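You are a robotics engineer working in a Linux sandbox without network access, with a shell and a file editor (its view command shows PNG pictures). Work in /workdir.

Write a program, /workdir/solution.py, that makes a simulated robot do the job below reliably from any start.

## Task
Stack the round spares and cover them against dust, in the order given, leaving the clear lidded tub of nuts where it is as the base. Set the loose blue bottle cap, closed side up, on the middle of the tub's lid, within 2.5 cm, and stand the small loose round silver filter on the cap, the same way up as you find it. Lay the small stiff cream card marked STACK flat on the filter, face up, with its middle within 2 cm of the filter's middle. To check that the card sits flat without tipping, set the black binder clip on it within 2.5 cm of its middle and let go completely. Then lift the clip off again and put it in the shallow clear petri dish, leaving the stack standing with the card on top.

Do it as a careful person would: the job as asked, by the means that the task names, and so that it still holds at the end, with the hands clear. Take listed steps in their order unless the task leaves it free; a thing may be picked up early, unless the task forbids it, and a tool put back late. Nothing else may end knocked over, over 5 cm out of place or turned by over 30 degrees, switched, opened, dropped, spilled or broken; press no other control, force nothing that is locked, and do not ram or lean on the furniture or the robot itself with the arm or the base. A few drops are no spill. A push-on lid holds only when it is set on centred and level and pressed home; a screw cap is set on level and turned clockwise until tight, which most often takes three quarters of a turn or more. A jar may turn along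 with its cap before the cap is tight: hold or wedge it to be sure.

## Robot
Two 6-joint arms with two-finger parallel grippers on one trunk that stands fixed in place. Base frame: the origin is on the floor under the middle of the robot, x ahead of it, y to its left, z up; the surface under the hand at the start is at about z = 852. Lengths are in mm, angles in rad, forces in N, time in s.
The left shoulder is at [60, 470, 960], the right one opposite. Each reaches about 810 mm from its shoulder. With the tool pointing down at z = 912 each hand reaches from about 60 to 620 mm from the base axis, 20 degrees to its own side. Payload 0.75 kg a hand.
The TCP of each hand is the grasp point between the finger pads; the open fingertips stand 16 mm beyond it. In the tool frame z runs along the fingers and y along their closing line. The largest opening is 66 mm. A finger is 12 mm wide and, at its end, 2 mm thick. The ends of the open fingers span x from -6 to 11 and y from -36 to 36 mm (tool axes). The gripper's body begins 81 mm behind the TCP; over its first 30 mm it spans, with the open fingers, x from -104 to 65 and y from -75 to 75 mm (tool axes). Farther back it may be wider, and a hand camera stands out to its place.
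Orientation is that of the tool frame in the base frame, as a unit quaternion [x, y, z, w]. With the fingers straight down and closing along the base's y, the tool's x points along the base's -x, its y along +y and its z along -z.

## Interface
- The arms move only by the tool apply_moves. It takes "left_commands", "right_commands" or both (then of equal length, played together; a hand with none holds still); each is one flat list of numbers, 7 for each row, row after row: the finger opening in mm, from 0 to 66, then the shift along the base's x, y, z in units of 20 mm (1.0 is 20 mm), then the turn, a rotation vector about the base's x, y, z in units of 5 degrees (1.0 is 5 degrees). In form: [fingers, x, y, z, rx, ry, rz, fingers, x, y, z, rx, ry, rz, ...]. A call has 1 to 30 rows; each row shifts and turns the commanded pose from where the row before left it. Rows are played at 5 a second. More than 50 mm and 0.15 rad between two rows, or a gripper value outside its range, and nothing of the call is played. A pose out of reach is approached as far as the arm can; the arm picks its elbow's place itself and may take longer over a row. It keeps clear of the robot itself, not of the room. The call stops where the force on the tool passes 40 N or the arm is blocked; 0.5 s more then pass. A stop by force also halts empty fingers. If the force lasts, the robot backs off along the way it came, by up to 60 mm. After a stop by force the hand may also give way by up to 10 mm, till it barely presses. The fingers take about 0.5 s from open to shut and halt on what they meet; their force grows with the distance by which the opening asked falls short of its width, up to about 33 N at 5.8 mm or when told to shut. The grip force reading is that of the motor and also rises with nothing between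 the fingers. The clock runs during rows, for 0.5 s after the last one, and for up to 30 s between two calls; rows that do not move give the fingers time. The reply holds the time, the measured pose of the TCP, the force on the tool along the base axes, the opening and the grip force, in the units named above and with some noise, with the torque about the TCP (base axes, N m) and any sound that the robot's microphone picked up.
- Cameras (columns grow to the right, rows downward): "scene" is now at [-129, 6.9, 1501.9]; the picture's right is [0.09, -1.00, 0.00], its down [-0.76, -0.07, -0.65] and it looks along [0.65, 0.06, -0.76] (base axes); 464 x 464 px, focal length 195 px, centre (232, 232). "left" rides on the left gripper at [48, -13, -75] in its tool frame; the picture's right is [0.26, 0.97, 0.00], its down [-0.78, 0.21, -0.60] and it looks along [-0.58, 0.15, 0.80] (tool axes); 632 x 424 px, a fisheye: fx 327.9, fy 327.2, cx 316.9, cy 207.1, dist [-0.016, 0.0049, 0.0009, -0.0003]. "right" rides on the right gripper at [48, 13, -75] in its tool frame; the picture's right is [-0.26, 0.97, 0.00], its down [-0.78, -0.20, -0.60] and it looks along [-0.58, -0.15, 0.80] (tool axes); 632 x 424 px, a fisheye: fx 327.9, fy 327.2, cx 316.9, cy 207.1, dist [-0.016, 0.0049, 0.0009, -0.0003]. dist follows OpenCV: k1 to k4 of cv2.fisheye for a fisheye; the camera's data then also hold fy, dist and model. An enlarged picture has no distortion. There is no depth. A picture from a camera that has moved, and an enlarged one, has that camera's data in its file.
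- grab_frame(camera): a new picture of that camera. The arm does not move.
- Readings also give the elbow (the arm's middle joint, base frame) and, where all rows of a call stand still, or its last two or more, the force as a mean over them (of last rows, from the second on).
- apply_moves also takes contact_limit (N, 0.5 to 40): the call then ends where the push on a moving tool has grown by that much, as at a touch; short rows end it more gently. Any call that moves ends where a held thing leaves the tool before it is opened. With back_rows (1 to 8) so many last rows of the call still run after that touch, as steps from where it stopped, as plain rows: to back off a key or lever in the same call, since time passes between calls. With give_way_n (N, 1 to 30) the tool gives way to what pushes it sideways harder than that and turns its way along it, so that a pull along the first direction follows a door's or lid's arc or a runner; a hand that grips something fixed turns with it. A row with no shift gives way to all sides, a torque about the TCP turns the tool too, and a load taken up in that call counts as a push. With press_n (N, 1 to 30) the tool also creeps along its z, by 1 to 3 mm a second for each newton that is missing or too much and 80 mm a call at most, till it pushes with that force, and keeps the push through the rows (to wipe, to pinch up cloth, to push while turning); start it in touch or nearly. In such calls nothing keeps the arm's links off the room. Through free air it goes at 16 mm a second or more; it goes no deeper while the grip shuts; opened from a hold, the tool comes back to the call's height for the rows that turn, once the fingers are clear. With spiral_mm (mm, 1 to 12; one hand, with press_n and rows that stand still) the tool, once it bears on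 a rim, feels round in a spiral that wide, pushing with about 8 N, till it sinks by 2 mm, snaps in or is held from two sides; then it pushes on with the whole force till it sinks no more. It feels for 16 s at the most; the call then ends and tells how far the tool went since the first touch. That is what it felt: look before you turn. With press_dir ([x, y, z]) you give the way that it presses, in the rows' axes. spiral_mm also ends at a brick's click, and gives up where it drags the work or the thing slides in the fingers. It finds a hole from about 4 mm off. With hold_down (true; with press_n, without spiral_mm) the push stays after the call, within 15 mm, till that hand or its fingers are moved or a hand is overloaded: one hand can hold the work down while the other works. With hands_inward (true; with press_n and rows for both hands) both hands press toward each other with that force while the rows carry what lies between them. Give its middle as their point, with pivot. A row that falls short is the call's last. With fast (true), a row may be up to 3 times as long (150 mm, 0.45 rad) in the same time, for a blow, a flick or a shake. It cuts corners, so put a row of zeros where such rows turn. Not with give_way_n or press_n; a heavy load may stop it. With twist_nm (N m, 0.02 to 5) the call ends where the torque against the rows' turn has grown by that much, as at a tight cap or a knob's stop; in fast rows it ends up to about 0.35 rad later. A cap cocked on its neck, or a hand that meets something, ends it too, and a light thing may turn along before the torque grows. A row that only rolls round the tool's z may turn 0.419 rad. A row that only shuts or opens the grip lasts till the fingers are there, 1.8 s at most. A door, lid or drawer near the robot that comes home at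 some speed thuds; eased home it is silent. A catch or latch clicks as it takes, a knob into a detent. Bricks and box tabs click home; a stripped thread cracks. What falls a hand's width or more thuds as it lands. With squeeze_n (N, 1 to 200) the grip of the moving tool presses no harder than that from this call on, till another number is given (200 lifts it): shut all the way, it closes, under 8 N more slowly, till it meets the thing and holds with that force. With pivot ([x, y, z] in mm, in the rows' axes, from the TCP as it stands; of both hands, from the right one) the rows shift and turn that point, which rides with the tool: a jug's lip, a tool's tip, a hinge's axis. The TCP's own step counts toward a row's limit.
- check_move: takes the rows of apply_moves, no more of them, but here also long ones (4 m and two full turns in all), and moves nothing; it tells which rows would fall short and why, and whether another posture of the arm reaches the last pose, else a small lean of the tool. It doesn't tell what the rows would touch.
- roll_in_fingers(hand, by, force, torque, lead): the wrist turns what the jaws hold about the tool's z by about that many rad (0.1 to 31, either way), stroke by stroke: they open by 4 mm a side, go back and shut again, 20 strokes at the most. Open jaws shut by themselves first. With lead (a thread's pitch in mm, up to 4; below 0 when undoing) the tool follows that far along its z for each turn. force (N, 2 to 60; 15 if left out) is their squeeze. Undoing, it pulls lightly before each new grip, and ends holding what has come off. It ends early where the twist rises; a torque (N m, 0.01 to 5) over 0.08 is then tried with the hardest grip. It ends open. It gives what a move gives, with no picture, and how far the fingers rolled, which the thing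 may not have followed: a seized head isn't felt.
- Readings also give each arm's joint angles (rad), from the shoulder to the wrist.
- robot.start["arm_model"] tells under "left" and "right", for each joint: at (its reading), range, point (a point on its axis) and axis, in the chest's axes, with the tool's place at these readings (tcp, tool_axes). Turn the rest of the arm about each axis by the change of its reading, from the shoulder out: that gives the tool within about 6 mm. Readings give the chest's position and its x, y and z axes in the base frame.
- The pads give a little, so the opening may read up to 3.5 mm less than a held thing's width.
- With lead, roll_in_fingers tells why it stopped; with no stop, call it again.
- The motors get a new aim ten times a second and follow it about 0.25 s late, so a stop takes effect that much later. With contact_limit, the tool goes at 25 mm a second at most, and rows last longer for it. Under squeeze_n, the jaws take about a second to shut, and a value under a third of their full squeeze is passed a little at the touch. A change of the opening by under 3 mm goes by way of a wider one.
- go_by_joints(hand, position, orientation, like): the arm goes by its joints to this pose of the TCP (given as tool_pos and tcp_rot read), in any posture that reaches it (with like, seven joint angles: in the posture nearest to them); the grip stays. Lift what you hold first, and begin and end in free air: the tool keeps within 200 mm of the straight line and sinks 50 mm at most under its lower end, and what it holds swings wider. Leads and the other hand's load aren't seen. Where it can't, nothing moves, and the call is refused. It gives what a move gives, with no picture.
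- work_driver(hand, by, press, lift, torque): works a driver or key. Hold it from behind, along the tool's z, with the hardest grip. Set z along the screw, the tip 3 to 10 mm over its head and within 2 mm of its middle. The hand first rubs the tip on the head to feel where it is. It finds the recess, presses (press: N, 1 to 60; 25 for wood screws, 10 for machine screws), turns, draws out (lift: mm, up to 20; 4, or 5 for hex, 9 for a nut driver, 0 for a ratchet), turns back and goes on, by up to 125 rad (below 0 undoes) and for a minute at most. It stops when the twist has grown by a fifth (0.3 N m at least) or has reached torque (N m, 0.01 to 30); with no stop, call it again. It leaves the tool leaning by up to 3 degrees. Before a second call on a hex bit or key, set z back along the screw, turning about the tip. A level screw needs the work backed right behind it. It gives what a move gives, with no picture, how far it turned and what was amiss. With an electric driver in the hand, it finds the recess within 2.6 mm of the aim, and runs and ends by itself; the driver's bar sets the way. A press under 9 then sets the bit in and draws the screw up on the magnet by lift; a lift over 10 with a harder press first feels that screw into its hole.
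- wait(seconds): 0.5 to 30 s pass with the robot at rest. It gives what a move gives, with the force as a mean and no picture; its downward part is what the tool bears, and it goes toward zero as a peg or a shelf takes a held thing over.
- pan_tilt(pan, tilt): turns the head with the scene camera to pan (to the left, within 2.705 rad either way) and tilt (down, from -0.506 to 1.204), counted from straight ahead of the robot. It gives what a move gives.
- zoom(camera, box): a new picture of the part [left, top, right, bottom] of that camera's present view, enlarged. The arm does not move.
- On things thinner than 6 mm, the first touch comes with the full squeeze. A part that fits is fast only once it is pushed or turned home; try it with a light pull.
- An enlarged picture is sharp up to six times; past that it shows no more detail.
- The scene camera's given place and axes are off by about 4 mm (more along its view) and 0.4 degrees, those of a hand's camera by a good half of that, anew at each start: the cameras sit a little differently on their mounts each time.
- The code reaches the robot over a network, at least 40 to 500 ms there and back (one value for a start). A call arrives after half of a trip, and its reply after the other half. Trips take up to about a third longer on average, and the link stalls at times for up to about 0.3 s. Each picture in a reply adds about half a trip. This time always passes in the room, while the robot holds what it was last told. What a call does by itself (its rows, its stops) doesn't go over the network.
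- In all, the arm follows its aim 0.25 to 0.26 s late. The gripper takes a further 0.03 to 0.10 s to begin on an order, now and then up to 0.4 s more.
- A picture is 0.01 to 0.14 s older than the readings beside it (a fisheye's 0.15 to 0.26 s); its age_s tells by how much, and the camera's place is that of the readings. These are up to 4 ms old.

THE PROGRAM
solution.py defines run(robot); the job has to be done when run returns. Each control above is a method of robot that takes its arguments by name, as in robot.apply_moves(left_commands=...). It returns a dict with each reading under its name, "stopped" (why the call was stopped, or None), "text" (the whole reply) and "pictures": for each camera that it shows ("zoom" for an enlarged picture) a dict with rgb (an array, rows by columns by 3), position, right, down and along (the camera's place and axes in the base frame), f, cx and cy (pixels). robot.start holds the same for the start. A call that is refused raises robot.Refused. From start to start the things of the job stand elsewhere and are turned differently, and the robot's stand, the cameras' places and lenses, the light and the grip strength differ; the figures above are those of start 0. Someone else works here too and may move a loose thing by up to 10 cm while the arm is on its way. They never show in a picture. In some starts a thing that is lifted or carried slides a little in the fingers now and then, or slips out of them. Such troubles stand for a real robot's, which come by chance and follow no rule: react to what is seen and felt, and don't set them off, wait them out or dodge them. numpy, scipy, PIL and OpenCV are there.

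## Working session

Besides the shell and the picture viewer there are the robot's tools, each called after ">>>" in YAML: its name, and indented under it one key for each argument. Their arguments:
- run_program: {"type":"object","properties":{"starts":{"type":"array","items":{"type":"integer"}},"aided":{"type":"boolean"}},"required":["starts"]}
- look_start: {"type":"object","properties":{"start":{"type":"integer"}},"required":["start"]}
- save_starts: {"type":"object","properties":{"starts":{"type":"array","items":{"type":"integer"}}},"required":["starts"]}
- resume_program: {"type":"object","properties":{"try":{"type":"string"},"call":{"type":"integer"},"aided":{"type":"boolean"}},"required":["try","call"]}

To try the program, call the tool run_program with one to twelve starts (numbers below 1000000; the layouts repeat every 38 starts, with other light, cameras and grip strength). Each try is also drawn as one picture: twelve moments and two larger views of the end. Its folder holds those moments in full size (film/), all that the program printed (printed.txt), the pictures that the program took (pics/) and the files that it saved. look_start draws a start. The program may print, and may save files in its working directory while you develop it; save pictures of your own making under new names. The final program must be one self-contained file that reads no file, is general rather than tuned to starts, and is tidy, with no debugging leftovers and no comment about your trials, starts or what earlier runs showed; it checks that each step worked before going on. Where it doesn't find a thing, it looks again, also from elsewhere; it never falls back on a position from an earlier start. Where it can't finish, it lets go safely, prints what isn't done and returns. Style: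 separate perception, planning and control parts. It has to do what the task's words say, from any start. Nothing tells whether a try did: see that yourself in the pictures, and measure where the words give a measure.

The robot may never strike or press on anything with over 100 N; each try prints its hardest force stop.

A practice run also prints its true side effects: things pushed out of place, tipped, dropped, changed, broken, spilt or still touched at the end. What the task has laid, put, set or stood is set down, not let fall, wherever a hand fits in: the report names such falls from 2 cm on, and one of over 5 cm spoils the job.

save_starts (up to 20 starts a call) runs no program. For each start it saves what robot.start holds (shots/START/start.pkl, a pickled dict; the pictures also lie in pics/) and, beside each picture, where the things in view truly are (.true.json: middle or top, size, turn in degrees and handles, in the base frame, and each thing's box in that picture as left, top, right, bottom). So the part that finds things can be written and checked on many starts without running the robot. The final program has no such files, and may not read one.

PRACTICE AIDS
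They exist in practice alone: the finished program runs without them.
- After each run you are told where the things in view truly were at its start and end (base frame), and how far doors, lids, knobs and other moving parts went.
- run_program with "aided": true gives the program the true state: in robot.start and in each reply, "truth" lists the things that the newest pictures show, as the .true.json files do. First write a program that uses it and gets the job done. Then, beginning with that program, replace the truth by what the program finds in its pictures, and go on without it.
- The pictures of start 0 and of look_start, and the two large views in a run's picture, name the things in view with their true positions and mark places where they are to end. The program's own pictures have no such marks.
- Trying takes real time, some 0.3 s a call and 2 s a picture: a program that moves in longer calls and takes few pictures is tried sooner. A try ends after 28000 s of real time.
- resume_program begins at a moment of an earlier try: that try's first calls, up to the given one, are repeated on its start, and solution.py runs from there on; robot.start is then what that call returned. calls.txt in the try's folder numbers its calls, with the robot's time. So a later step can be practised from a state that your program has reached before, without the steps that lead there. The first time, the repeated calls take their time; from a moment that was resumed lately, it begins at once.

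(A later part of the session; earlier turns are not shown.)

```bash
cd /workdir; cat src/00_header.py src/10_geometry.py src/20_calibration.py
```

```text
"""Stack a cap, a filter and a card on a tub, test the card with a binder clip, put the clip away.

Lengths are in mm, angles in rad, places in the robot's base frame.  The parts of the file:

  geometry    arm kinematics and camera models
  perception  self-calibration on the bench's pattern; finding and measuring the things
  planning    hand poses and paths that are in reach and clear of the things
  control     moving the soft-jointed arms and the fingers
  job         the steps, each checked before the next
"""
from dataclasses import dataclass, field, replace
from itertools import product
from typing import Callable, NamedTuple

import cv2
import numpy as np
from scipy.optimize import least_squares
from scipy.spatial.transform import Rotation
from scipy.stats import qmc

BENCH_Z = 852.0
UP = np.array([0.0, 0.0, 1.0])
SIDES = ("left", "right")


class Trouble(Exception):
    """A step could not be done."""


class Mishap(Trouble):
    """Something went wrong that another attempt may mend."""


class Slip(Mishap):
    """A hand has lost what it held."""

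    def __init__(self, side):
        super().__init__(f"the {side} hand has lost what it held")
        self.side = side
# ======================================================================================
# Geometry
# ======================================================================================

UPPER_ARM = np.array([59.55, 0.0, 300.0])
FOREARM = 300.0
WRIST_TO_TCP = 200.0
JOINT_RANGE = np.array([[-3.054, 3.054], [-1.815, 1.221], [0.035, 3.106],
                        [-3.054, 3.054], [-1.832, 2.199], [-3.054, 3.054]])


def about_y(angle):
    c, s = np.cos(angle), np.sin(angle)
    return np.array([[c, 0.0, s], [0.0, 1.0, 0.0], [-s, 0.0, c]])


def about_z(angle):
    c, s = np.cos(angle), np.sin(angle)
    return np.array([[c, -s, 0.0], [s, c, 0.0], [0.0, 0.0, 1.0]])


def turn_by(vector):
    return cv2.Rodrigues(np.asarray(vector, float))[0]


def turn_of(matrix):
    return Rotation.from_matrix(matrix).as_rotvec()


def norm(vectors):
    return np.linalg.norm(vectors, axis=-1)


def unit(vectors):
    return vectors / np.maximum(norm(vectors), 1e-9)[..., None]


def wrap(angle, period=2 * np.pi):
    return (angle + period / 2) % period - period / 2


def bearing(vector):
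    return np.arctan2(vector[1], vector[0])


@dataclass(frozen=True, eq=False)
class Pose:
    """A frame: its origin and its axes (as columns)."""
    at: np.ndarray
    axes: np.ndarray = field(default_factory=lambda: np.eye(3))

    def __matmul__(self, inner):
        return Pose(self.outward(inner.at), self.axes @ inner.axes)

    def outward(self, points):
        return np.asarray(points) @ self.axes.T + self.at

    def inward(self, points):
        return (np.asarray(points) - self.at) @ self.axes

    def inverse(self):
        return Pose(-self.at @ self.axes, self.axes.T)

    def shifted(self, shift):
        return Pose(self.at + shift, self.axes)

    def nudged(self, change):
        """Shifted by change[:3] and turned about its origin by change[3:] (outer axes)."""
        return Pose(self.at + change[:3], turn_by(change[3:]) @ self.axes)

    def change_to(self, other):
        return np.r_[other.at - self.at, turn_of(other.axes @ self.axes.T)]

    @property
    def yaw(self):
        return bearing(self.axes[:, 0])

    @property
    def lean(self):
        return np.arccos(np.clip(self.axes[2, 2], -1.0, 1.0))


def level_pose(at, yaw=0.0):
    return Pose(np.array(at, float), about_z(yaw))


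def hand_axes(heading, tilt, roll=0.0):
    """Fingers swung from straight down towards `heading` by `tilt`, then rolled."""
    return about_z(heading) @ about_y(np.pi - tilt) @ about_z(roll)


@dataclass(frozen=True, eq=False)
class Kinematics:
    """An arm's geometry; the left arm's roll joints count the other way round (`mirror`)."""
    shoulder: np.ndarray
    mirror: float

    def chain(self, joints):
        """The elbow, the wrist and the pose of the TCP."""
        axes = about_z(self.mirror * joints[0]) @ about_y(joints[1])
        elbow = self.shoulder + axes @ UPPER_ARM
        axes = axes @ about_y(joints[2])
        wrist = elbow + FOREARM * axes[:, 2]
        axes = axes @ about_z(self.mirror * joints[3]) @ about_y(joints[4]) @ about_z(self.mirror * joints[5])
        return elbow, wrist, Pose(wrist + WRIST_TO_TCP * axes[:, 2], axes)

    def forward(self, joints):
        return self.chain(joints)[2]

    def jacobian(self, joints):
        pose = self.forward(joints)
        return np.array([pose.change_to(self.forward(joints + step)) / 1e-4 for step in 1e-4 * np.eye(6)]).T

    def postures(self, pose, margin=0.1):
        """The elbow-up joint vectors that give this pose, `margin` inside the joints' ranges."""
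        upper = norm(UPPER_ARM)
        wrist = pose.at - WRIST_TO_TCP * pose.axes[:, 2] - self.shoulder
        span = norm(wrist)
        if not 100.0 < span < upper + FOREARM:
            return []
        heading, slope = bearing(wrist), np.arctan2(norm(wrist[:2]), wrist[2])
        above = np.arccos((upper ** 2 + span ** 2 - FOREARM ** 2) / (2 * upper * span))
        below = np.arccos((FOREARM ** 2 + span ** 2 - upper ** 2) / (2 * FOREARM * span))
        shoulder = slope - above - np.arctan2(UPPER_ARM[0], UPPER_ARM[2])
        rest = (about_z(heading) @ about_y(slope + below)).T @ pose.axes
        found = []
        for flip in (1.0, -1.0):
            joints = np.array([self.mirror * heading, shoulder, slope + below - shoulder,
                               self.mirror * np.arctan2(flip * rest[1, 2], flip * rest[0, 2]),
                               flip * np.arccos(np.clip(rest[2, 2], -1.0, 1.0)),
                               self.mirror * np.arctan2(flip * rest[2, 1], -flip * rest[2, 0])])
            if np.all(joints > JOINT_RANGE[:, 0] + margin) and np.all(joints < JOINT_RANGE[:, 1] - margin):
                found.append(joints)
        return found

    def nearest_posture(self, pose, joints):
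        found = self.postures(pose, margin=0.03)
        return min(found, key=lambda other: np.abs(other - joints).sum()) if found else None

    def sharpened(self, joints, pose):
        """Coarse joint readings, improved with the finer reading of the tool's pose."""
        weight = np.repeat([1 / 0.1, 1 / 0.0007], 3)
        slope = weight[:, None] * self.jacobian(joints)
        miss = weight * self.forward(joints).change_to(pose)
        return joints + np.linalg.solve(slope.T @ slope + np.eye(6) / 0.0007 ** 2, slope.T @ miss)


NOMINAL = {"left": Kinematics(np.array([60.0, 470.0, 960.0]), -1.0),
           "right": Kinematics(np.array([60.0, -470.0, 960.0]), 1.0)}


def block_surface(*spans, step=16.0):
    ticks = [np.linspace(low, high, int(np.ceil((high - low) / step)) + 1) for low, high in spans]
    points = np.stack(np.meshgrid(*ticks), -1).reshape(-1, 3)
    return points[(points[..., None] == np.array(spans)).any((1, 2))]


def finger_surface():
    """Points of the finger on the +y side when it is shut."""
    levels, sides = (-76, -55, -40, 16), ((-20, -26, -21, -3), (20, 26, 18, 8), (8, 7, 6, 0), (28, 28, 26, 2))
    points = []
    for z in (16, 10, 2, -8, -18, -29, -40, -48, -55, -66, -76):
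        back, front, inner, outer = (np.interp(z, levels, side) for side in sides)
        points += [(x, y, z) for x in (back, (back + front) / 2, front) for y in (inner, outer)]
    return np.array(points)


# The hand, in its own frame
OPEN = 66.0
PINCH = np.array([2.5, 0.0, 12.0])  # where the fingertips meet
TIP = np.array([8.0, 0.0, 16.0])  # the corner of the shut fingertips that is lowest when they slant
FINGER = finger_surface()
PALM = [block_surface((-32, 22), (-76, 76), (-105, -73)), block_surface((-40, 25), (-30, 30), (-200, -105)),
        block_surface((-115, -60), (-26, 26), (-141, -94)), block_surface((41, 65), (-26, 26), (-97, -73))]
ARM_RADIUS = 45.0


def finger_parts(hand, opening):
    finger = FINGER + [0.0, opening / 2, 0.0]
    return [hand.outward(finger), hand.outward(finger * [1.0, -1.0, 1.0])]


def arm_parts(model, joints, opening):
    """Sets of points whose convex hulls hold the fingers, the hand and the forearm."""
    elbow, wrist, hand = model.chain(joints)
    ball = ARM_RADIUS * np.vstack([np.eye(3), -np.eye(3)])
    return finger_parts(hand, opening) + [hand.outward(part) for part in PALM] + [np.r_[elbow + ball, wrist + ball]]


@dataclass(frozen=True, eq=False)
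class View:
    """A picture, the pose of its camera (axes: right, down, along) and its lens."""
    camera: str
    rgb: np.ndarray
    pose: Pose
    focal: np.ndarray
    centre: np.ndarray
    fisheye: np.ndarray = None
    motors: np.ndarray = None
    opening: float = 66.0
    hidden: np.ndarray = None  # the pixels that a hand covers

    @property
    def size(self):
        return np.array(self.rgb.shape[1::-1])

    def project(self, points):
        """Pixel (column, row) of each point; far outside the picture if it lies behind."""
        local = self.pose.inward(points)
        if self.fisheye is None:
            flat = local[..., :2] / np.maximum(local[..., 2:], 1e-3)
        else:
            radius = np.maximum(norm(local[..., :2]), 1e-9)
            angle = np.minimum(np.arctan2(radius, local[..., 2]), 1.6)
            flat = local[..., :2] * (angle * self._stretch(angle) / radius)[..., None]
        return np.clip(self.centre + self.focal * flat, -2e4, 2e4)

    def rays(self, pixels):
        flat = (np.asarray(pixels, float) - self.centre) / self.focal
        if self.fisheye is not None:
            radius = angle = np.maximum(norm(flat), 1e-9)
            for _ in range(4):
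                angle = radius / self._stretch(angle)
            flat = flat * (np.tan(np.minimum(angle, 1.5)) / radius)[..., None]
        return unit(np.concatenate([flat, np.ones_like(flat[..., :1])], -1)) @ self.pose.axes.T

    def on_level(self, pixels, height):
        return meet_level(self.pose.at, self.rays(pixels), height)

    def shows(self, points, border=2.0):
        pixels = self.project(points)
        return np.all((pixels > border) & (pixels < self.size - 1 - border), axis=-1)

    def behind(self, parts, margin):
        """This view, with the pixels marked that these convex parts of the robot hide."""
        hidden = np.zeros(self.rgb.shape[:2], np.uint8)
        for points in parts:
            points = points[self.pose.inward(points)[:, 2] > 8.0]
            if len(points):
                outline = cv2.convexHull(self.project(points).astype(np.int32))
                cv2.fillConvexPoly(hidden, outline, 1)
                cv2.polylines(hidden, [outline], True, 1, 1 + 2 * round(margin * self.focal[0]))
        return replace(self, hidden=hidden > 0)

    def _stretch(self, angle):
        return 1 + sum(k * angle ** (2 * n + 2) for n, k in enumerate(self.fisheye))


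def meet_level(origin, rays, height):
    return origin + rays * ((height - origin[2]) / np.minimum(rays[..., 2:], -1e-3))
# ======================================================================================
# Perception: self-calibration on the bench's mottled pattern
# ======================================================================================

CELL = 2.0
BENCH_AREA = ((200.0, 860.0), (-500.0, 620.0))


def level_grid(area, height, cell):
    xs, ys = (np.arange(low, high, cell) for low, high in area)
    return np.stack([*np.meshgrid(xs, ys, indexing="ij"), np.full((len(xs), len(ys)), height)], -1)


BENCH_GRID = level_grid(BENCH_AREA, BENCH_Z, CELL)


def sample(image, pixels):
    """Values of an image at an array (rows x columns x 2) of sub-pixel places."""
    pixels = pixels.astype(np.float32)
    return cv2.remap(image, pixels[..., 0], pixels[..., 1], cv2.INTER_LINEAR,
                     borderMode=cv2.BORDER_REPLICATE)


def sample_all(image, pixels):
    """The same for a list of places of any length."""
    rows = pixels.reshape(len(pixels), -1, 2)
    values = np.concatenate([sample(image, part) for part in np.array_split(rows, len(rows) // 30000 + 1)])
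    return values.reshape(pixels.shape[:-1] + image.shape[2:])


def blur(image, sigma):
    return cv2.GaussianBlur(image, (0, 0), sigma)


def disc(radius):
    return cv2.getStructuringElement(cv2.MORPH_ELLIPSE, (2 * round(radius) + 1,) * 2)


def grow(mask, pixels):
    return cv2.dilate(mask.astype(np.uint8), disc(pixels)) > 0


def brightness(view):
    return np.log(view.rgb.astype(np.float32).mean(-1) + 4.0)


def bench_pattern(view, grid):
    """The band-passed picture laid on the bench, and where it shows bare bench."""
    pixels = view.project(grid)
    valid = view.shows(grid, 3.0) & (unit(grid - view.pose.at)[..., 2] < -0.3)
    if view.hidden is not None:
        valid &= sample(grow(view.hidden, 6).astype(np.uint8), pixels) == 0
    shade = sample(blur(brightness(view), 0.8), pixels)
    if valid.any():
        odd = np.abs(shade - np.percentile(shade[valid], 30)) > 0.75
        valid &= ~grow(odd & valid, 2)
    weight = valid.astype(np.float32)
    fine, coarse = (blur(shade * weight, s) / (blur(weight, s) + 1e-4) for s in (1.0, 8.0))
    return np.clip(fine - coarse, -0.3, 0.3) * weight, valid


def bench_map(tiles):
    """One pattern of the whole bench from the scene camera's enlarged tiles."""
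    total, weights = 0.0, 1e-6
    for tile in tiles:
        pattern, valid = bench_pattern(tile, BENCH_GRID)
        weight = np.minimum(cv2.distanceTransform(valid.astype(np.uint8), cv2.DIST_L2, 3), 20.0)
        total, weights = total + pattern * weight, weights + weight
    return (total / weights).astype(np.float32)


def peak_offset(before, peak, after):
    return 0.5 * (before - after) / np.minimum(before - 2 * peak + after, -1e-9)


def match_patterns(pattern, valid, reference, reach, half=9):
    """Grid cells of `pattern` and the cells of `reference` that show the same spot."""
    reference = np.pad(reference, reach)
    stride = 5 if reach < 20 else 8
    filled = cv2.blur(valid.astype(np.float32), (2 * half + 1,) * 2, borderType=cv2.BORDER_CONSTANT)
    pairs = []
    for i, j in stride * np.argwhere(filled[::stride, ::stride] > 0.85):
        patch = pattern[max(i - half, 0):i + half + 1, max(j - half, 0):j + half + 1]
        if patch.shape != (2 * half + 1,) * 2 or patch.std() < 0.008:
            continue
        window = reference[i - half:i + half + 2 * reach + 1, j - half:j + half + 2 * reach + 1]
        score = cv2.matchTemplate(window, patch, cv2.TM_CCOEFF_NORMED)
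        a, b = np.unravel_index(score.argmax(), score.shape)
        if score[a, b] > 0.65 and 0 < min(a, b) and max(a, b) < 2 * reach:
            pairs.append([i, j, i + a - reach + peak_offset(*score[a - 1:a + 2, b]),
                          j + b - reach + peak_offset(*score[a, b - 1:b + 2])])
    if len(pairs) < 25:
        return None
    pairs = np.array(pairs, np.float32)
    agree = cv2.findHomography(pairs[:, :2].copy(), pairs[:, 2:].copy(), cv2.RANSAC,
                               0.7 if reach < 5 else 2.0)[1]
    if agree is None or agree.sum() < max(25, 0.3 * len(pairs)):
        return None
    return pairs[agree.ravel() > 0]


class Calibration:
    """Joint offsets, camera mounts, arm bases and bench height that make all cameras agree."""

    ARM_SPREAD = np.r_[0.03, 0.015, 0.015, 0.06, 0.06, 0.06, [2.5] * 3, [0.004] * 3, 15.0, 15.0, 3.0]
    SPREAD = np.r_[ARM_SPREAD, ARM_SPREAD, [5.0] * 3, [0.007] * 3, 1.0]
    PART = {"left": slice(0, 15), "right": slice(15, 30), "scene": slice(30, 36)}

    def __init__(self, mounts):
        self.mounts = mounts
        self.errors = np.zeros(len(self.SPREAD))
        self.scene_pose = None
        self.reference = None
        self.sightings = {}
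        self.matched = np.zeros(BENCH_GRID.shape[:2], np.float32)

    def set_map(self, tiles):
        self.scene_pose = tiles[0].pose
        self.reference = bench_map(tiles)

    @property
    def bench(self):
        return BENCH_Z + self.errors[-1]

    def offsets(self, side):
        return self.errors[self.PART[side]][:6]

    def kinematics(self, side):
        return replace(NOMINAL[side], shoulder=NOMINAL[side].shoulder + self.errors[self.PART[side]][12:])

    def hand(self, view):
        return self.kinematics(view.camera).forward(view.motors + self.offsets(view.camera))

    def corrected(self, view):
        view = replace(view, pose=self._camera(view.camera, view.motors, self.errors))
        return view if view.camera == "scene" else view.behind(finger_parts(self.hand(view), view.opening), 0.015)

    def learn(self, view, reaches):
        """Match a hand camera's picture to the map, ever more narrowly; tell if that worked."""
        before = self.errors
        for reach in reaches:
            sighting = self._sight(self.corrected(view), reach)
            if sighting is None:
                self.sightings.pop(view, None)
                self.errors = before
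                return False
            self.sightings[view] = sighting
            self._solve()
        return True

    def bare_spots(self):
        """Spots round which the cameras have seen the bench's own pattern and nothing on it."""
        bare = cv2.boxFilter(self.matched, -1, (25, 25), normalize=False) >= 21
        return self._spots(unit(self.scene_pose.inward(BENCH_GRID[::15, ::15][bare[::15, ::15]])), self.errors)

    def misfit(self, side):
        """The angle by which this hand's pictures typically still disagree with the map."""
        misses = [norm(self._miss(view, self.errors)) for view in self.sightings if view.camera == side]
        return np.median(np.concatenate(misses)) if misses else np.inf

    def _camera(self, camera, motors, errors):
        part = errors[self.PART[camera]]
        if camera == "scene":
            return self.scene_pose.nudged(part)
        hand = NOMINAL[camera].forward(motors + part[:6]).shifted(part[12:])
        return hand @ self.mounts[camera].nudged(part[6:12])

    def _spots(self, scene_rays, errors):
        scene = self._camera("scene", None, errors)
        return meet_level(scene.at, scene_rays @ scene.axes.T, BENCH_Z + errors[-1])

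    def _sight(self, view, reach):
        """Rays of the hand camera and of the scene camera to the same spots, in their own axes."""
        def scene_rays(cells):
            spots = BENCH_GRID[0, 0] + CELL * np.concatenate([cells, 0 * cells[..., :1]], -1)
            return unit(self.scene_pose.inward(spots))

        grid = self._spots(unit(self.scene_pose.inward(BENCH_GRID)), self.errors)
        pairs = match_patterns(*bench_pattern(view, grid), self.reference, reach)
        if pairs is None:
            return None
        if reach < 5:
            self.matched[tuple(pairs[:, :2].astype(int).T)] = 1.0
        pairs = pairs[np.linspace(0, len(pairs) - 1, min(len(pairs), 120)).astype(int)].astype(float)
        own = unit(view.pose.inward(self._spots(scene_rays(pairs[:, :2]), self.errors)))
        return own, scene_rays(pairs[:, 2:])

    def _miss(self, view, errors):
        own, scene_rays = self.sightings[view]
        camera = self._camera(view.camera, view.motors, errors)
        return unit(camera.inward(self._spots(scene_rays, errors))) - own

    def _solve(self):
        def misses(scaled):
            errors = scaled * self.SPREAD
            rays = np.concatenate([self._miss(view, errors) for view in self.sightings])
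            rays = rays / (1 + (norm(rays)[:, None] / 0.004) ** 2) ** 0.25
            return np.r_[rays.ravel() / 0.004, scaled]

        self.errors = least_squares(misses, self.errors / self.SPREAD, method="lm",
                                    xtol=1e-4, ftol=1e-5).x * self.SPREAD
```

```bash
cd /workdir; cat src/30_shapes.py src/40_eyes.py
```

```text
# ======================================================================================
# Perception: the things' shapes, and how they are matched to pictures
# ======================================================================================
# An edge is a row of 13 numbers: a point, the edge's direction there, the outward normals
# of the two faces that meet in it, and 1 if it shows only where it is part of the outline.


def edge_rows(points, directions, face, other_face, outline_only=False):
    parts = np.broadcast_arrays(points, unit(directions), face, other_face)
    return np.column_stack([*parts, np.full(len(points), float(outline_only))])


def spokes(count, start=0.0):
    angles = (np.arange(count) + start) * 2 * np.pi / count
    return np.column_stack([np.cos(angles), np.sin(angles), np.zeros(count)])


def rim(radius, height, facing=0.0, count=48):
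    """A level circle: the top (1) or bottom (-1) edge of a cylinder, or (0) one seen from all sides."""
    outward = spokes(count)
    faces = (facing * UP, outward) if facing else (UP, -UP)
    return edge_rows(radius * outward + height * UP, np.cross(UP, outward), *faces)


def flank(radii, heights, count=5):
    """The two straight lines that bound a cylinder or cone in a picture."""
    direction = (radii[1] - radii[0]) * spokes(48) + (heights[1] - heights[0]) * UP
    return np.vstack([edge_rows(radii[0] * spokes(48) + heights[0] * UP + share * direction, direction,
                                spokes(48, -0.5), spokes(48, 0.5), True)
                      for share in (np.arange(count) + 0.5) / count])


def line(corners, step, faces=(UP, -UP), outline_only=False):
    rows = []
    for start, end in zip(np.array(corners[:-1], float), np.array(corners[1:], float)):
        count = max(1, round(norm(end - start) / step))
        shares = (np.arange(count)[:, None] + 0.5) / count
        rows.append(edge_rows(start + shares * (end - start), end - start, *np.array(faces, float), outline_only))
    return np.vstack(rows)


def rectangle(length, width, height, step):
    return line([(length, width, height), (-length, width, height), (-length, -width, height),
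                 (length, -width, height), (length, width, height)], step)


def block_outline(length, width, height):
    rows = []
    for outward in spokes(4):
        along = np.cross(UP, outward)
        ends = [(outward + sign * along) * [length, width, 0.0] for sign in (-1.0, 1.0)]
        rows += [line([end + height * UP for end in ends], 8.0, (UP, outward), True),
                 line(ends, 8.0, (-UP, outward), True),
                 line([ends[1], ends[1] + height * UP], 8.0, (outward, along), True)]
    return np.vstack(rows)


def mirrored(edges):
    return np.vstack([edges, edges * np.r_[[1.0, -1.0, 1.0] * 4, 1.0]])


def clip_edges():
    """The clip on its side: x runs from its mouth through its spine (the origin) to its handles."""
    top, side, back = (-0.45, 0.0, 0.9), (0.0, 1.0, 0.0), (1.0, 0.0, 0.0)
    mouth, shoulder, heel = (-19.4, 12.7, 2.0), (0.0, 12.7, 11.3), (0.0, 12.7, 1.6)
    return mirrored(np.vstack([
        line([(-19.4, 0.0, 2.0), mouth, shoulder, (0.0, 0.0, 11.3)], 2.5),
        line([mouth, heel], 3.0, (side, side)),
        line([heel, shoulder], 3.0, (side, back)),
        line([(-14.6, 8.0, 6.4), (4.0, 5.0, 14.7), (19.2, 7.8, 22.2), (19.2, 0.0, 22.2)], 2.5, (top, back)),
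        line([(6.0, 5.3, 2.2), (19.1, 7.7, 2.2), (19.1, 0.0, 2.2)], 3.0)]))


CLIP_PLATE = np.array([(x, y, 11.3 + 0.48 * x)
                       for x in np.arange(-17.5, -2.0, 1.5) for y in np.arange(-10.5, 11.0, 1.5)])


@dataclass(frozen=True, eq=False)
class Shape:
    """A thing as it stands: the origin is in the middle of its underside."""
    name: str
    radius: float
    height: float
    edges: np.ndarray = None
    colours: Callable = None
    tone: Callable = None
    half: tuple = None  # half its length and width, unless it is round
    wall: float = 0.0  # of a hollow thing
    symmetry: float = 0.0  # the turn after which it looks the same; 0 for round things
    detail: float = 0.25  # the finest edge detail that is worth looking at
    step: float = 2.5  # of the grid on which it is searched
    plain: np.ndarray = None  # points of a face that has one even shade

    def bounds(self, margin=0.0):
        side = self.radius + margin
        return np.array([[x, y, z] for x in (-side, side) for y in (-side, side) for z in (0.0, self.height)])

    def distance(self, points):
        """How far each point (given in the thing's frame) is outside it."""
        if self.half is None:
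            beside = norm(points[..., :2]) - self.radius
        else:
            over = np.abs(points[..., :2]) - self.half
            beside = norm(np.maximum(over, 0.0)) + np.minimum(over.max(-1), 0.0)
        if self.wall:
            beside = np.maximum(beside, -beside - self.wall)
        above = np.abs(points[..., 2] - self.height / 2) - self.height / 2
        return np.hypot(np.maximum(beside, 0.0), np.maximum(above, 0.0)) + np.minimum(np.maximum(beside, above), 0.0)

    def standing(self, play):
        """How far the six coordinates may be off when it stands level at a known height."""
        return np.array([play, play, 0.0, 0.0, 0.0, play / self.radius * (self.symmetry > 0)])

    def seen(self, eyes):
        """Which edges face each eye (given in the thing's frame)."""
        points, facing = self.edges[:, :3], []
        for normals in (self.edges[:, 6:9], self.edges[:, 9:12]):
            facing.append(eyes @ normals.T > (points * normals).sum(1))
        return np.where(self.edges[:, 12] > 0, facing[0] ^ facing[1], facing[0] | facing[1])


# Colour tests: rings of log colours on the thing and round it, both relative to the bench.
def typical(ring):
    return np.median(ring, axis=-2)


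def shade_of(ring):
    return typical(ring).mean(-1)


def is_blue(on, _):
    red, green, blue = typical(on).T
    return (blue - green > 0.2) & (green > red)


def is_bright(on, _):
    return shade_of(on) > 0.45


def is_pale(on, around):
    return is_bright(on, around) & (np.ptp(typical(on), axis=-1) < 0.4)


def is_plain_pale(on, around):
    return is_pale(on, around) & (np.ptp(np.percentile(on[..., 2] - on[..., 0], (15, 85), axis=-1), axis=0) < 0.2)


def is_pale_spot(on, around):
    return is_pale(on, around) & (shade_of(on) - shade_of(around) > 0.35)


def is_dark(on, _):
    return (shade_of(on) < 0.9) & (np.ptp(typical(on), axis=-1) < 0.3)


def is_on_dark(on, around):
    return is_dark(on, around) & (shade_of(around) < 0.8)


# Tones: what is kept of a picture (with `scale` pixels to the mm) when its edges are taken.
def without_print(image, scale):
    """Brightness with fine dark print wiped out, and how yellow each spot is."""
    yellow = cv2.medianBlur(image[..., :2].min(-1) - image[..., 2], 5)
    return np.dstack([cv2.morphologyEx(image.mean(-1), cv2.MORPH_CLOSE, disc(1.5 * scale)), 3.0 * yellow])


def silhouette(image, scale):
    """All that is much brighter than the bench, in one even shade."""
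    shade = np.minimum(image.max(-1), 2.2 * np.percentile(image.max(-1), 25))
    return np.dstack([cv2.morphologyEx(shade, cv2.MORPH_CLOSE, disc(2.5 * scale))] * 2)


TUB = Shape("tub", 60.5, 122.0, np.vstack([rim(60.5, 122.0, 1, 72), flank((48.0, 57.0), (0.0, 108.0), 10),
                                           rim(48.0, 0.0, -1)]), is_pale, detail=0.5, step=5.0)
CAP = Shape("cap", 23.5, 26.0, np.vstack([rim(23.3, 25.7, 1), flank((23.5, 23.5), (0.0, 25.0)),
                                          rim(23.5, 0.0, -1)]), is_blue)
FILTER = Shape("filter", 18.5, 22.0, np.vstack([rim(18.3, 14.4, 1), flank((18.5, 18.5), (6.8, 14.3), 3),
                                                rim(18.4, 6.8, -1), rim(14.7, 14.6, 0, 24)]), is_pale_spot)
CARD = Shape("card", 74.0, 0.4, rectangle(63.5, 38.0, 0.2, 4.0), is_plain_pale, without_print,
             half=(63.5, 38.0), symmetry=np.pi, step=4.0)
BOX = Shape("glove box", 124.0, 66.0, block_outline(107.5, 61.0, 66.0), is_bright, silhouette,
            half=(107.5, 61.0), symmetry=np.pi, detail=0.8, step=6.0)
CLIP = Shape("clip", 23.0, 23.0, clip_edges(), is_dark, half=(20.0, 13.0), symmetry=2 * np.pi, detail=0.5, step=1.8,
             plain=CLIP_PLATE)
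DISH = Shape("dish", 44.0, 14.0, np.vstack([rim(43.5, 14.0, 0, 64), rim(43.5, 1.0)]), is_on_dark,
             wall=4.0, detail=0.7, step=3.0)


def shares(support, seen, normals):
    """The mean support of the edges that are seen, for each of four directions in the picture."""
    weights = (normals @ spokes(8)[:4, :2].T) ** 2
    return (support * seen) @ weights / (seen @ weights + 4.0)


def balanced(share):
    """One figure from the four shares, which is high only if all of them are."""
    return (share.min(-1) + share.mean(-1)) / 2


class EdgeImage:
    """The direction and strength of a picture's edges, at the scale that suits one thing."""

    def __init__(self, view, shape, place):
        self.view, self.shape = view, shape
        self.scale = view.focal[0] / norm(place - view.pose.at)
        self.grain = max(0.8, shape.detail * self.scale)
        image = view.rgb.astype(np.float32)
        if shape.tone:
            image = shape.tone(image, self.scale)
        image = blur(image, 0.7 * self.grain)
        across, down = (cv2.Sobel(image, cv2.CV_32F, *order) for order in ((1, 0), (0, 1)))
        tensor = blur(np.dstack([(across ** 2 - down ** 2).sum(-1), 2 * (across * down).sum(-1),
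                                 (across ** 2 + down ** 2).sum(-1)]), self.grain)
        self.tensor = tensor / (6.0 * np.median(tensor[..., 2]) + 1.0)
        self.visible = np.ones(image.shape[:2], np.uint8) if view.hidden is None else (~view.hidden).astype(np.uint8)
        self.visible[:2] = self.visible[-2:] = self.visible[:, :2] = self.visible[:, -2:] = 0

    def busyness(self, places):
        """How much detail there is round each place."""
        detail = blur(self.tensor[..., 2] / (self.tensor[..., 2] + 1.0) * self.visible, 7.0 * self.scale)
        return sample_all(detail, self.view.project(places + self.shape.height / 3 * UP))

    def plainness(self, pose):
        """1, or less if there are dark marks on the thing's plain face: print has edges that suit any shape."""
        if self.shape.plain is None:
            return 1.0
        pixels = self.view.project(pose.outward(self.shape.plain))[None]
        shades = sample(blur(brightness(self.view), 0.8), pixels)[sample(self.visible, pixels) > 0]
        return np.clip(1.3 - np.ptp(np.percentile(shades, (8, 50))), 0.4, 1.0) if len(shades) else 1.0

    def agreement(self, yaws, places):
        """For each yaw and place, how much of the shape's edges the picture bears out."""
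        view, shape = self.view, self.shape
        directions = self._directions(0.4 * shape.step)
        block = max(view.focal[0] / self.scale / 30.0, 5.0 * shape.step)
        blocks = np.unique(places // block, axis=0, return_inverse=True)[1].ravel()
        scores = np.zeros((len(yaws), len(places)))
        for members in (blocks == number for number in range(blocks.max() + 1)):
            middle, rise = places[members].mean(0), shape.height / 2 * UP
            shifts = view.project(places[members] + rise) - view.project(middle + rise)
            for row, yaw in enumerate(yaws):
                _, pixels, normals = self._laid(level_pose(middle, yaw))
                scores[row, members] = self._score(directions, pixels + shifts[:, None], normals)
        return scores

    def support(self, leeway, amounts):
        """The same for each of these poses within a leeway, and the pixels of the shape's edges there."""
        points, _, normals = self._laid(leeway.pose)
        pixels = self.view.project(leeway.points_for(amounts, points))
        return self._score(self._directions(0.6), pixels, normals), pixels

    def trace(self, pose, reach):
        """The thing's points in view, the nearest fitting edge for each, its normal and a weight."""
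        points, pixels, normals = self._laid(pose)
        shown = sample(self.visible, pixels[None])[0] > 0
        points, pixels, normals = points[shown], pixels[shown], normals[shown]
        if not shown.any():
            return points, pixels, normals, np.zeros(0)
        steps = np.linspace(-1.0, 1.0, 31)
        reach = max(reach * self.scale, 2.5 * self.grain)
        spots = pixels[:, None] + reach * steps[:, None] * normals[:, None]
        strength = np.sqrt(np.maximum(self._along(sample(self.tensor, spots), normals[:, None]), 0.0))
        peaks = (strength[:, 1:-1] >= strength[:, :-2]) & (strength[:, 1:-1] >= strength[:, 2:])
        merit = peaks * np.sqrt(strength[:, 1:-1]) * np.exp(-1.5 * steps[1:-1] ** 2)
        best, rows = merit.argmax(1) + 1, np.arange(len(points))
        before, peak, after = (strength[rows, best + k] for k in (-1, 0, 1))
        offsets = reach * (steps[best] + np.clip(peak_offset(before, peak, after), -0.5, 0.5) / 15.0)
        weights = (merit.max(1) > 0) * peak ** 2 / (peak ** 2 + 1.0)
        return points, pixels + offsets[:, None] * normals, normals, weights

    def _directions(self, softness):
        return blur(self.tensor[..., :2] / (self.tensor[..., 2:] + 1.0), max(0.5, softness * self.scale))

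    def _score(self, directions, pixels, normals):
        return balanced(shares(self._along(sample(directions, pixels), normals), sample(self.visible, pixels), normals))

    def _laid(self, pose):
        """The points of the edges that face the camera, their pixels, and the edges' normals there."""
        edges = self.shape.edges[self.shape.seen(pose.inward(self.view.pose.at))]
        pixels = self.view.project(pose.outward(edges[:, :3]))
        along = unit(self.view.project(pose.outward(edges[:, :3] + 0.5 * edges[:, 3:6])) - pixels)
        return edges[:, :3], pixels, along[:, ::-1] * [1.0, -1.0]

    @staticmethod
    def _along(tensor, normals):
        across, down = normals[..., 0], normals[..., 1]
        return tensor[..., 0] * (across ** 2 - down ** 2) + tensor[..., 1] * 2 * across * down


class Fit(NamedTuple):
    pose: Pose
    quality: float  # the share of the shape's edges that the picture bears out


class Leeway:
    """The poses that a thing may have: near `pose`, shifted along and turned about the axes of `pivot`.

    `spread` tells how far each of these six coordinates is likely to be off; 0 fixes it."""

    def __init__(self, pose, spread, pivot=None):
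        self.pose, self.pivot = pose, pivot or Pose(pose.at)
        self.steps = np.diag(np.array(spread, float))[np.array(spread) > 0]

    def pose_for(self, amounts):
        change = amounts @ self.steps
        return self.pivot @ Pose(change[:3], turn_by(change[3:])) @ self.pivot.inverse() @ self.pose

    def points_for(self, amounts, points):
        """Where the thing's points are for each row of amounts."""
        changes, points = amounts @ self.steps, self.pivot.inward(self.pose.outward(points))
        turns = Rotation.from_rotvec(changes[:, 3:]).as_matrix()
        return self.pivot.outward(points @ turns.transpose(0, 2, 1) + changes[:, None, :3])


def refine(image, leeway, reaches, amounts=None):
    """The pose that fits the picture's edges, each looked for within ever smaller reaches."""
    def misses(amounts):
        return ((image.view.project(leeway.pose_for(amounts).outward(points)) - found) * normals).sum(1) / image.grain

    def costs(amounts):
        miss = misses(amounts)
        return np.r_[np.sign(miss) * np.sqrt(weights * np.log1p(miss ** 2)), amounts]

    amounts = np.zeros(len(leeway.steps)) if amounts is None else amounts
    for reach in reaches:
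        points, found, normals, weights = image.trace(leeway.pose_for(amounts), reach)
        amounts = least_squares(costs, amounts, method="lm", xtol=1e-4, ftol=1e-4).x
    support = weights * (np.abs(misses(amounts)) < 1.3)
    return Fit(leeway.pose_for(amounts), balanced(shares(support, support >= 0, normals))), norm(amounts)


def best_fit(image, leeway, tries=4):
    """The best pose anywhere within the leeway."""
    amounts = 2.2 * (2.0 * qmc.Halton(len(leeway.steps), seed=0).random(2000) - 1.0)
    scores, pixels = image.support(leeway, amounts)
    starts = [None]
    for _ in range(tries):
        best = np.argmax(scores - 0.004 * (amounts ** 2).sum(1))
        starts.append(amounts[best])
        scores[norm(pixels - pixels[best]).mean(1) < 1.2 * image.scale] = -1.0
    fits = [refine(image, leeway, (1.5, 0.8, 0.5), start) for start in starts]
    return max(fits, key=lambda pair: pair[0].quality - 0.01 * pair[1] ** 2)[0]


def colour_fits(view, shape, places):
    """At which places the picture's colours would suit the thing."""
    image = np.log(view.rgb.astype(np.float32) + 4.0)
    shade = image.mean(-1)
    bench = np.median(image[np.abs(shade - np.percentile(shade, 25)) < 0.15], axis=0)
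    scale = view.focal[0] / np.median(norm(places - view.pose.at))
    image = blur(image - bench, max(1.0, 2.0 * scale))
    middle = places + min(shape.height, shape.edges[:, 2].max()) * UP
    rings = [sample_all(image, view.project(middle[:, None] + radius * spokes(count)))
             for radius, count in ((0.42 * shape.radius, 11), (1.5 * shape.radius + 5.0, 5))]
    return shape.colours(*rings) & view.shows(middle)
# ======================================================================================
# Perception: looking for the things and measuring them
# ======================================================================================

SEARCH_AREA = ((220.0, 780.0), (-400.0, 520.0))
TILE_MIDDLES = np.array([(x, y, BENCH_Z) for x, ys in ((360, (420, 220, 20, -180, -380)), (610, (420, 180, -60, -300)))
                         for y in ys])
CONVINCING = {TUB: 0.45, CAP: 0.38, FILTER: 0.45, CARD: 0.53, BOX: 0.26, CLIP: 0.38, DISH: 0.34}
PRESENT = 0.32  # the least quality of a fit from close by that bears out a thing's expected place
LID_RIM, TOOLBOX_HEIGHT = 133.0, 185.0


def candidates(view, shape, places, count=4):
    """The likeliest poses, well apart, of a thing that stands at one of these places."""
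    image = EdgeImage(view, shape, np.median(places, axis=0))
    if shape is CLIP:
        busyness = image.busyness(places)
        places = places[busyness >= min(0.28, busyness.max())]
    yaws = np.arange(0.0, max(shape.symmetry, 0.01), 1.5 * shape.step / shape.radius)
    scores = image.agreement(yaws, places)
    found = []
    for _ in range(count):
        turn, place = np.unravel_index(scores.argmax(), scores.shape)
        if scores[turn, place] < 0.05:
            break
        leeway = Leeway(level_pose(places[place], yaws[turn]), shape.standing(1.5 * shape.step))
        fit = refine(image, leeway, (shape.step, 0.5 * shape.step, 0.5))[0]
        found.append(Fit(fit.pose, (0.6 * fit.quality + 0.4 * scores[turn, place]) * image.plainness(fit.pose)))
        scores[np.ix_(np.abs(wrap(yaws - yaws[turn])) < 0.6, norm(places - places[place]) < 12.0)] = 0.0
    return found


class Print:
    """What is printed on a flat thing, as seen from straight above.  It shows also where the edges are faint."""

    def __init__(self, view, shape, pose):
        self.grid = level_grid([(3.0 - half, half - 2.0) for half in shape.half], 0.0, CELL)
        self.words = self._words(self._ink(view, pose.at), view.project(pose.outward(self.grid)))

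    def candidates(self, view, shape, places):
        """The pose about these places in which the picture is most like the print."""
        middle = places.mean(0)
        reach = norm(places - middle).max() + shape.radius + 5.0
        grid, ink = level_grid([(-reach, reach)] * 2, 0.0, CELL), self._ink(view, middle)
        fits = []
        for yaw in np.radians(np.arange(0.0, 360.0, 2.5)):
            frame = level_pose(middle, yaw)
            scores = self._likeness(self._words(ink, view.project(frame.outward(grid))))
            cell = np.unravel_index(scores.argmax(), scores.shape)
            fits.append(Fit(frame @ Pose(grid[cell] - self.grid[0, 0]), scores[cell]))
        return [max(fits, key=lambda fit: fit.quality)]

    def _likeness(self, words):
        """The normalised correlation at each shift, damped where the picture is nearly blank."""
        own = np.sum(self.words ** 2)
        energy = cv2.matchTemplate(words ** 2, np.ones_like(self.words), cv2.TM_CCORR)
        return cv2.matchTemplate(words, self.words, cv2.TM_CCORR) / np.sqrt(own * np.maximum(energy, 0.2 * own))

    @staticmethod
    def _ink(view, place):
        scale = view.focal[0] / norm(place - view.pose.at)
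        return blur(cv2.morphologyEx(brightness(view), cv2.MORPH_BLACKHAT, disc(1.5 * scale)), 0.9 * scale)

    @staticmethod
    def _words(ink, pixels):
        """The ink laid flat, without the long lines that any sheet or ledge has."""
        flat = sample(ink, pixels)
        return flat - cv2.blur(flat, (1, 25), borderType=cv2.BORDER_REPLICATE)


def search(shape, views, places, matcher):
    """The poses at which the thing seems to stand, each place judged in the picture that holds it best."""
    middles = places + shape.height / 2 * UP
    best = np.argmin([np.abs(view.project(middles) - view.size / 2).max(-1) for view in views], axis=0)
    fits = []
    for number, view in enumerate(views):
        chosen = places[(best == number) & view.shows(middles)]
        chosen = chosen[colour_fits(view, shape, chosen)] if len(chosen) else chosen
        fits += matcher(view, shape, chosen) if len(chosen) else []
    return fits


def places_about(shape, middle, reach):
    places = level_grid([(value - reach, value + reach) for value in middle[:2]], middle[2], shape.step)
    return places[norm(places - middle) < reach]


def shortlist(shape, fits, count=3):
    """The poses of the best fits that lie apart from each other."""
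    least, poses = 0.6 * max([0.8 * CONVINCING[shape], *(fit.quality for fit in fits)]), []
    for fit in sorted(fits, key=lambda fit: -fit.quality):
        if fit.quality > least and all(norm(fit.pose.at - pose.at) > 3.0 * shape.step for pose in poses):
            poses.append(fit.pose)
    return poses[:count]


def find_toolbox(view, bench):
    """A block that holds the toolbox, by its yellow lid, and the block's pose; None if none is in view."""
    red, green, blue = view.rgb.astype(float).transpose(2, 0, 1)
    yellow = ((red > 2.0 * blue + 25.0) & (green > 1.5 * blue + 10.0) & (red > green)).astype(np.uint8)
    count, labels, sizes, _ = cv2.connectedComponentsWithStats(cv2.morphologyEx(yellow, cv2.MORPH_OPEN, disc(2)))
    if count < 2 or sizes[1:, cv2.CC_STAT_AREA].max() < 400:
        return None
    lid = view.on_level(np.argwhere(labels == 1 + sizes[1:, cv2.CC_STAT_AREA].argmax())[:, ::-1], bench + LID_RIM)
    low, high = lid.min(0)[:2], lid.max(0)[:2]
    return (Shape("toolbox", norm(high - low) / 2, TOOLBOX_HEIGHT, half=tuple((high - low) / 2)),
            level_pose(np.r_[(low + high) / 2, bench]))


def is_same(shape, pose, other):
    return norm(pose.at - other.at) < 8.0 and abs(wrap(pose.yaw - other.yaw, shape.symmetry or 0.1)) < 0.3


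class Eyes:
    """Takes the pictures and measures things in them."""

    def __init__(self, link):
        self.link = link

    def tile(self, camera, middle, reach=110.0):
        return self.link.close_up(camera, middle + reach * spokes(8))

    def close_up(self, camera, shape, pose):
        return self.link.close_up(camera, pose.outward(shape.bounds(10.0)))

    def measure(self, camera, shape, *leeways):
        """The thing's pose in a new picture; each of the ever wider leeways has to give a clearly better fit."""
        pose = leeways[0].pose
        image = EdgeImage(self.close_up(camera, shape, pose), shape, pose.at)
        fits = [best_fit(image, leeway) for leeway in leeways]
        return max((Fit(fit.pose, fit.quality - 0.05 * rank) for rank, fit in enumerate(fits)),
                   key=lambda fit: fit.quality)
```

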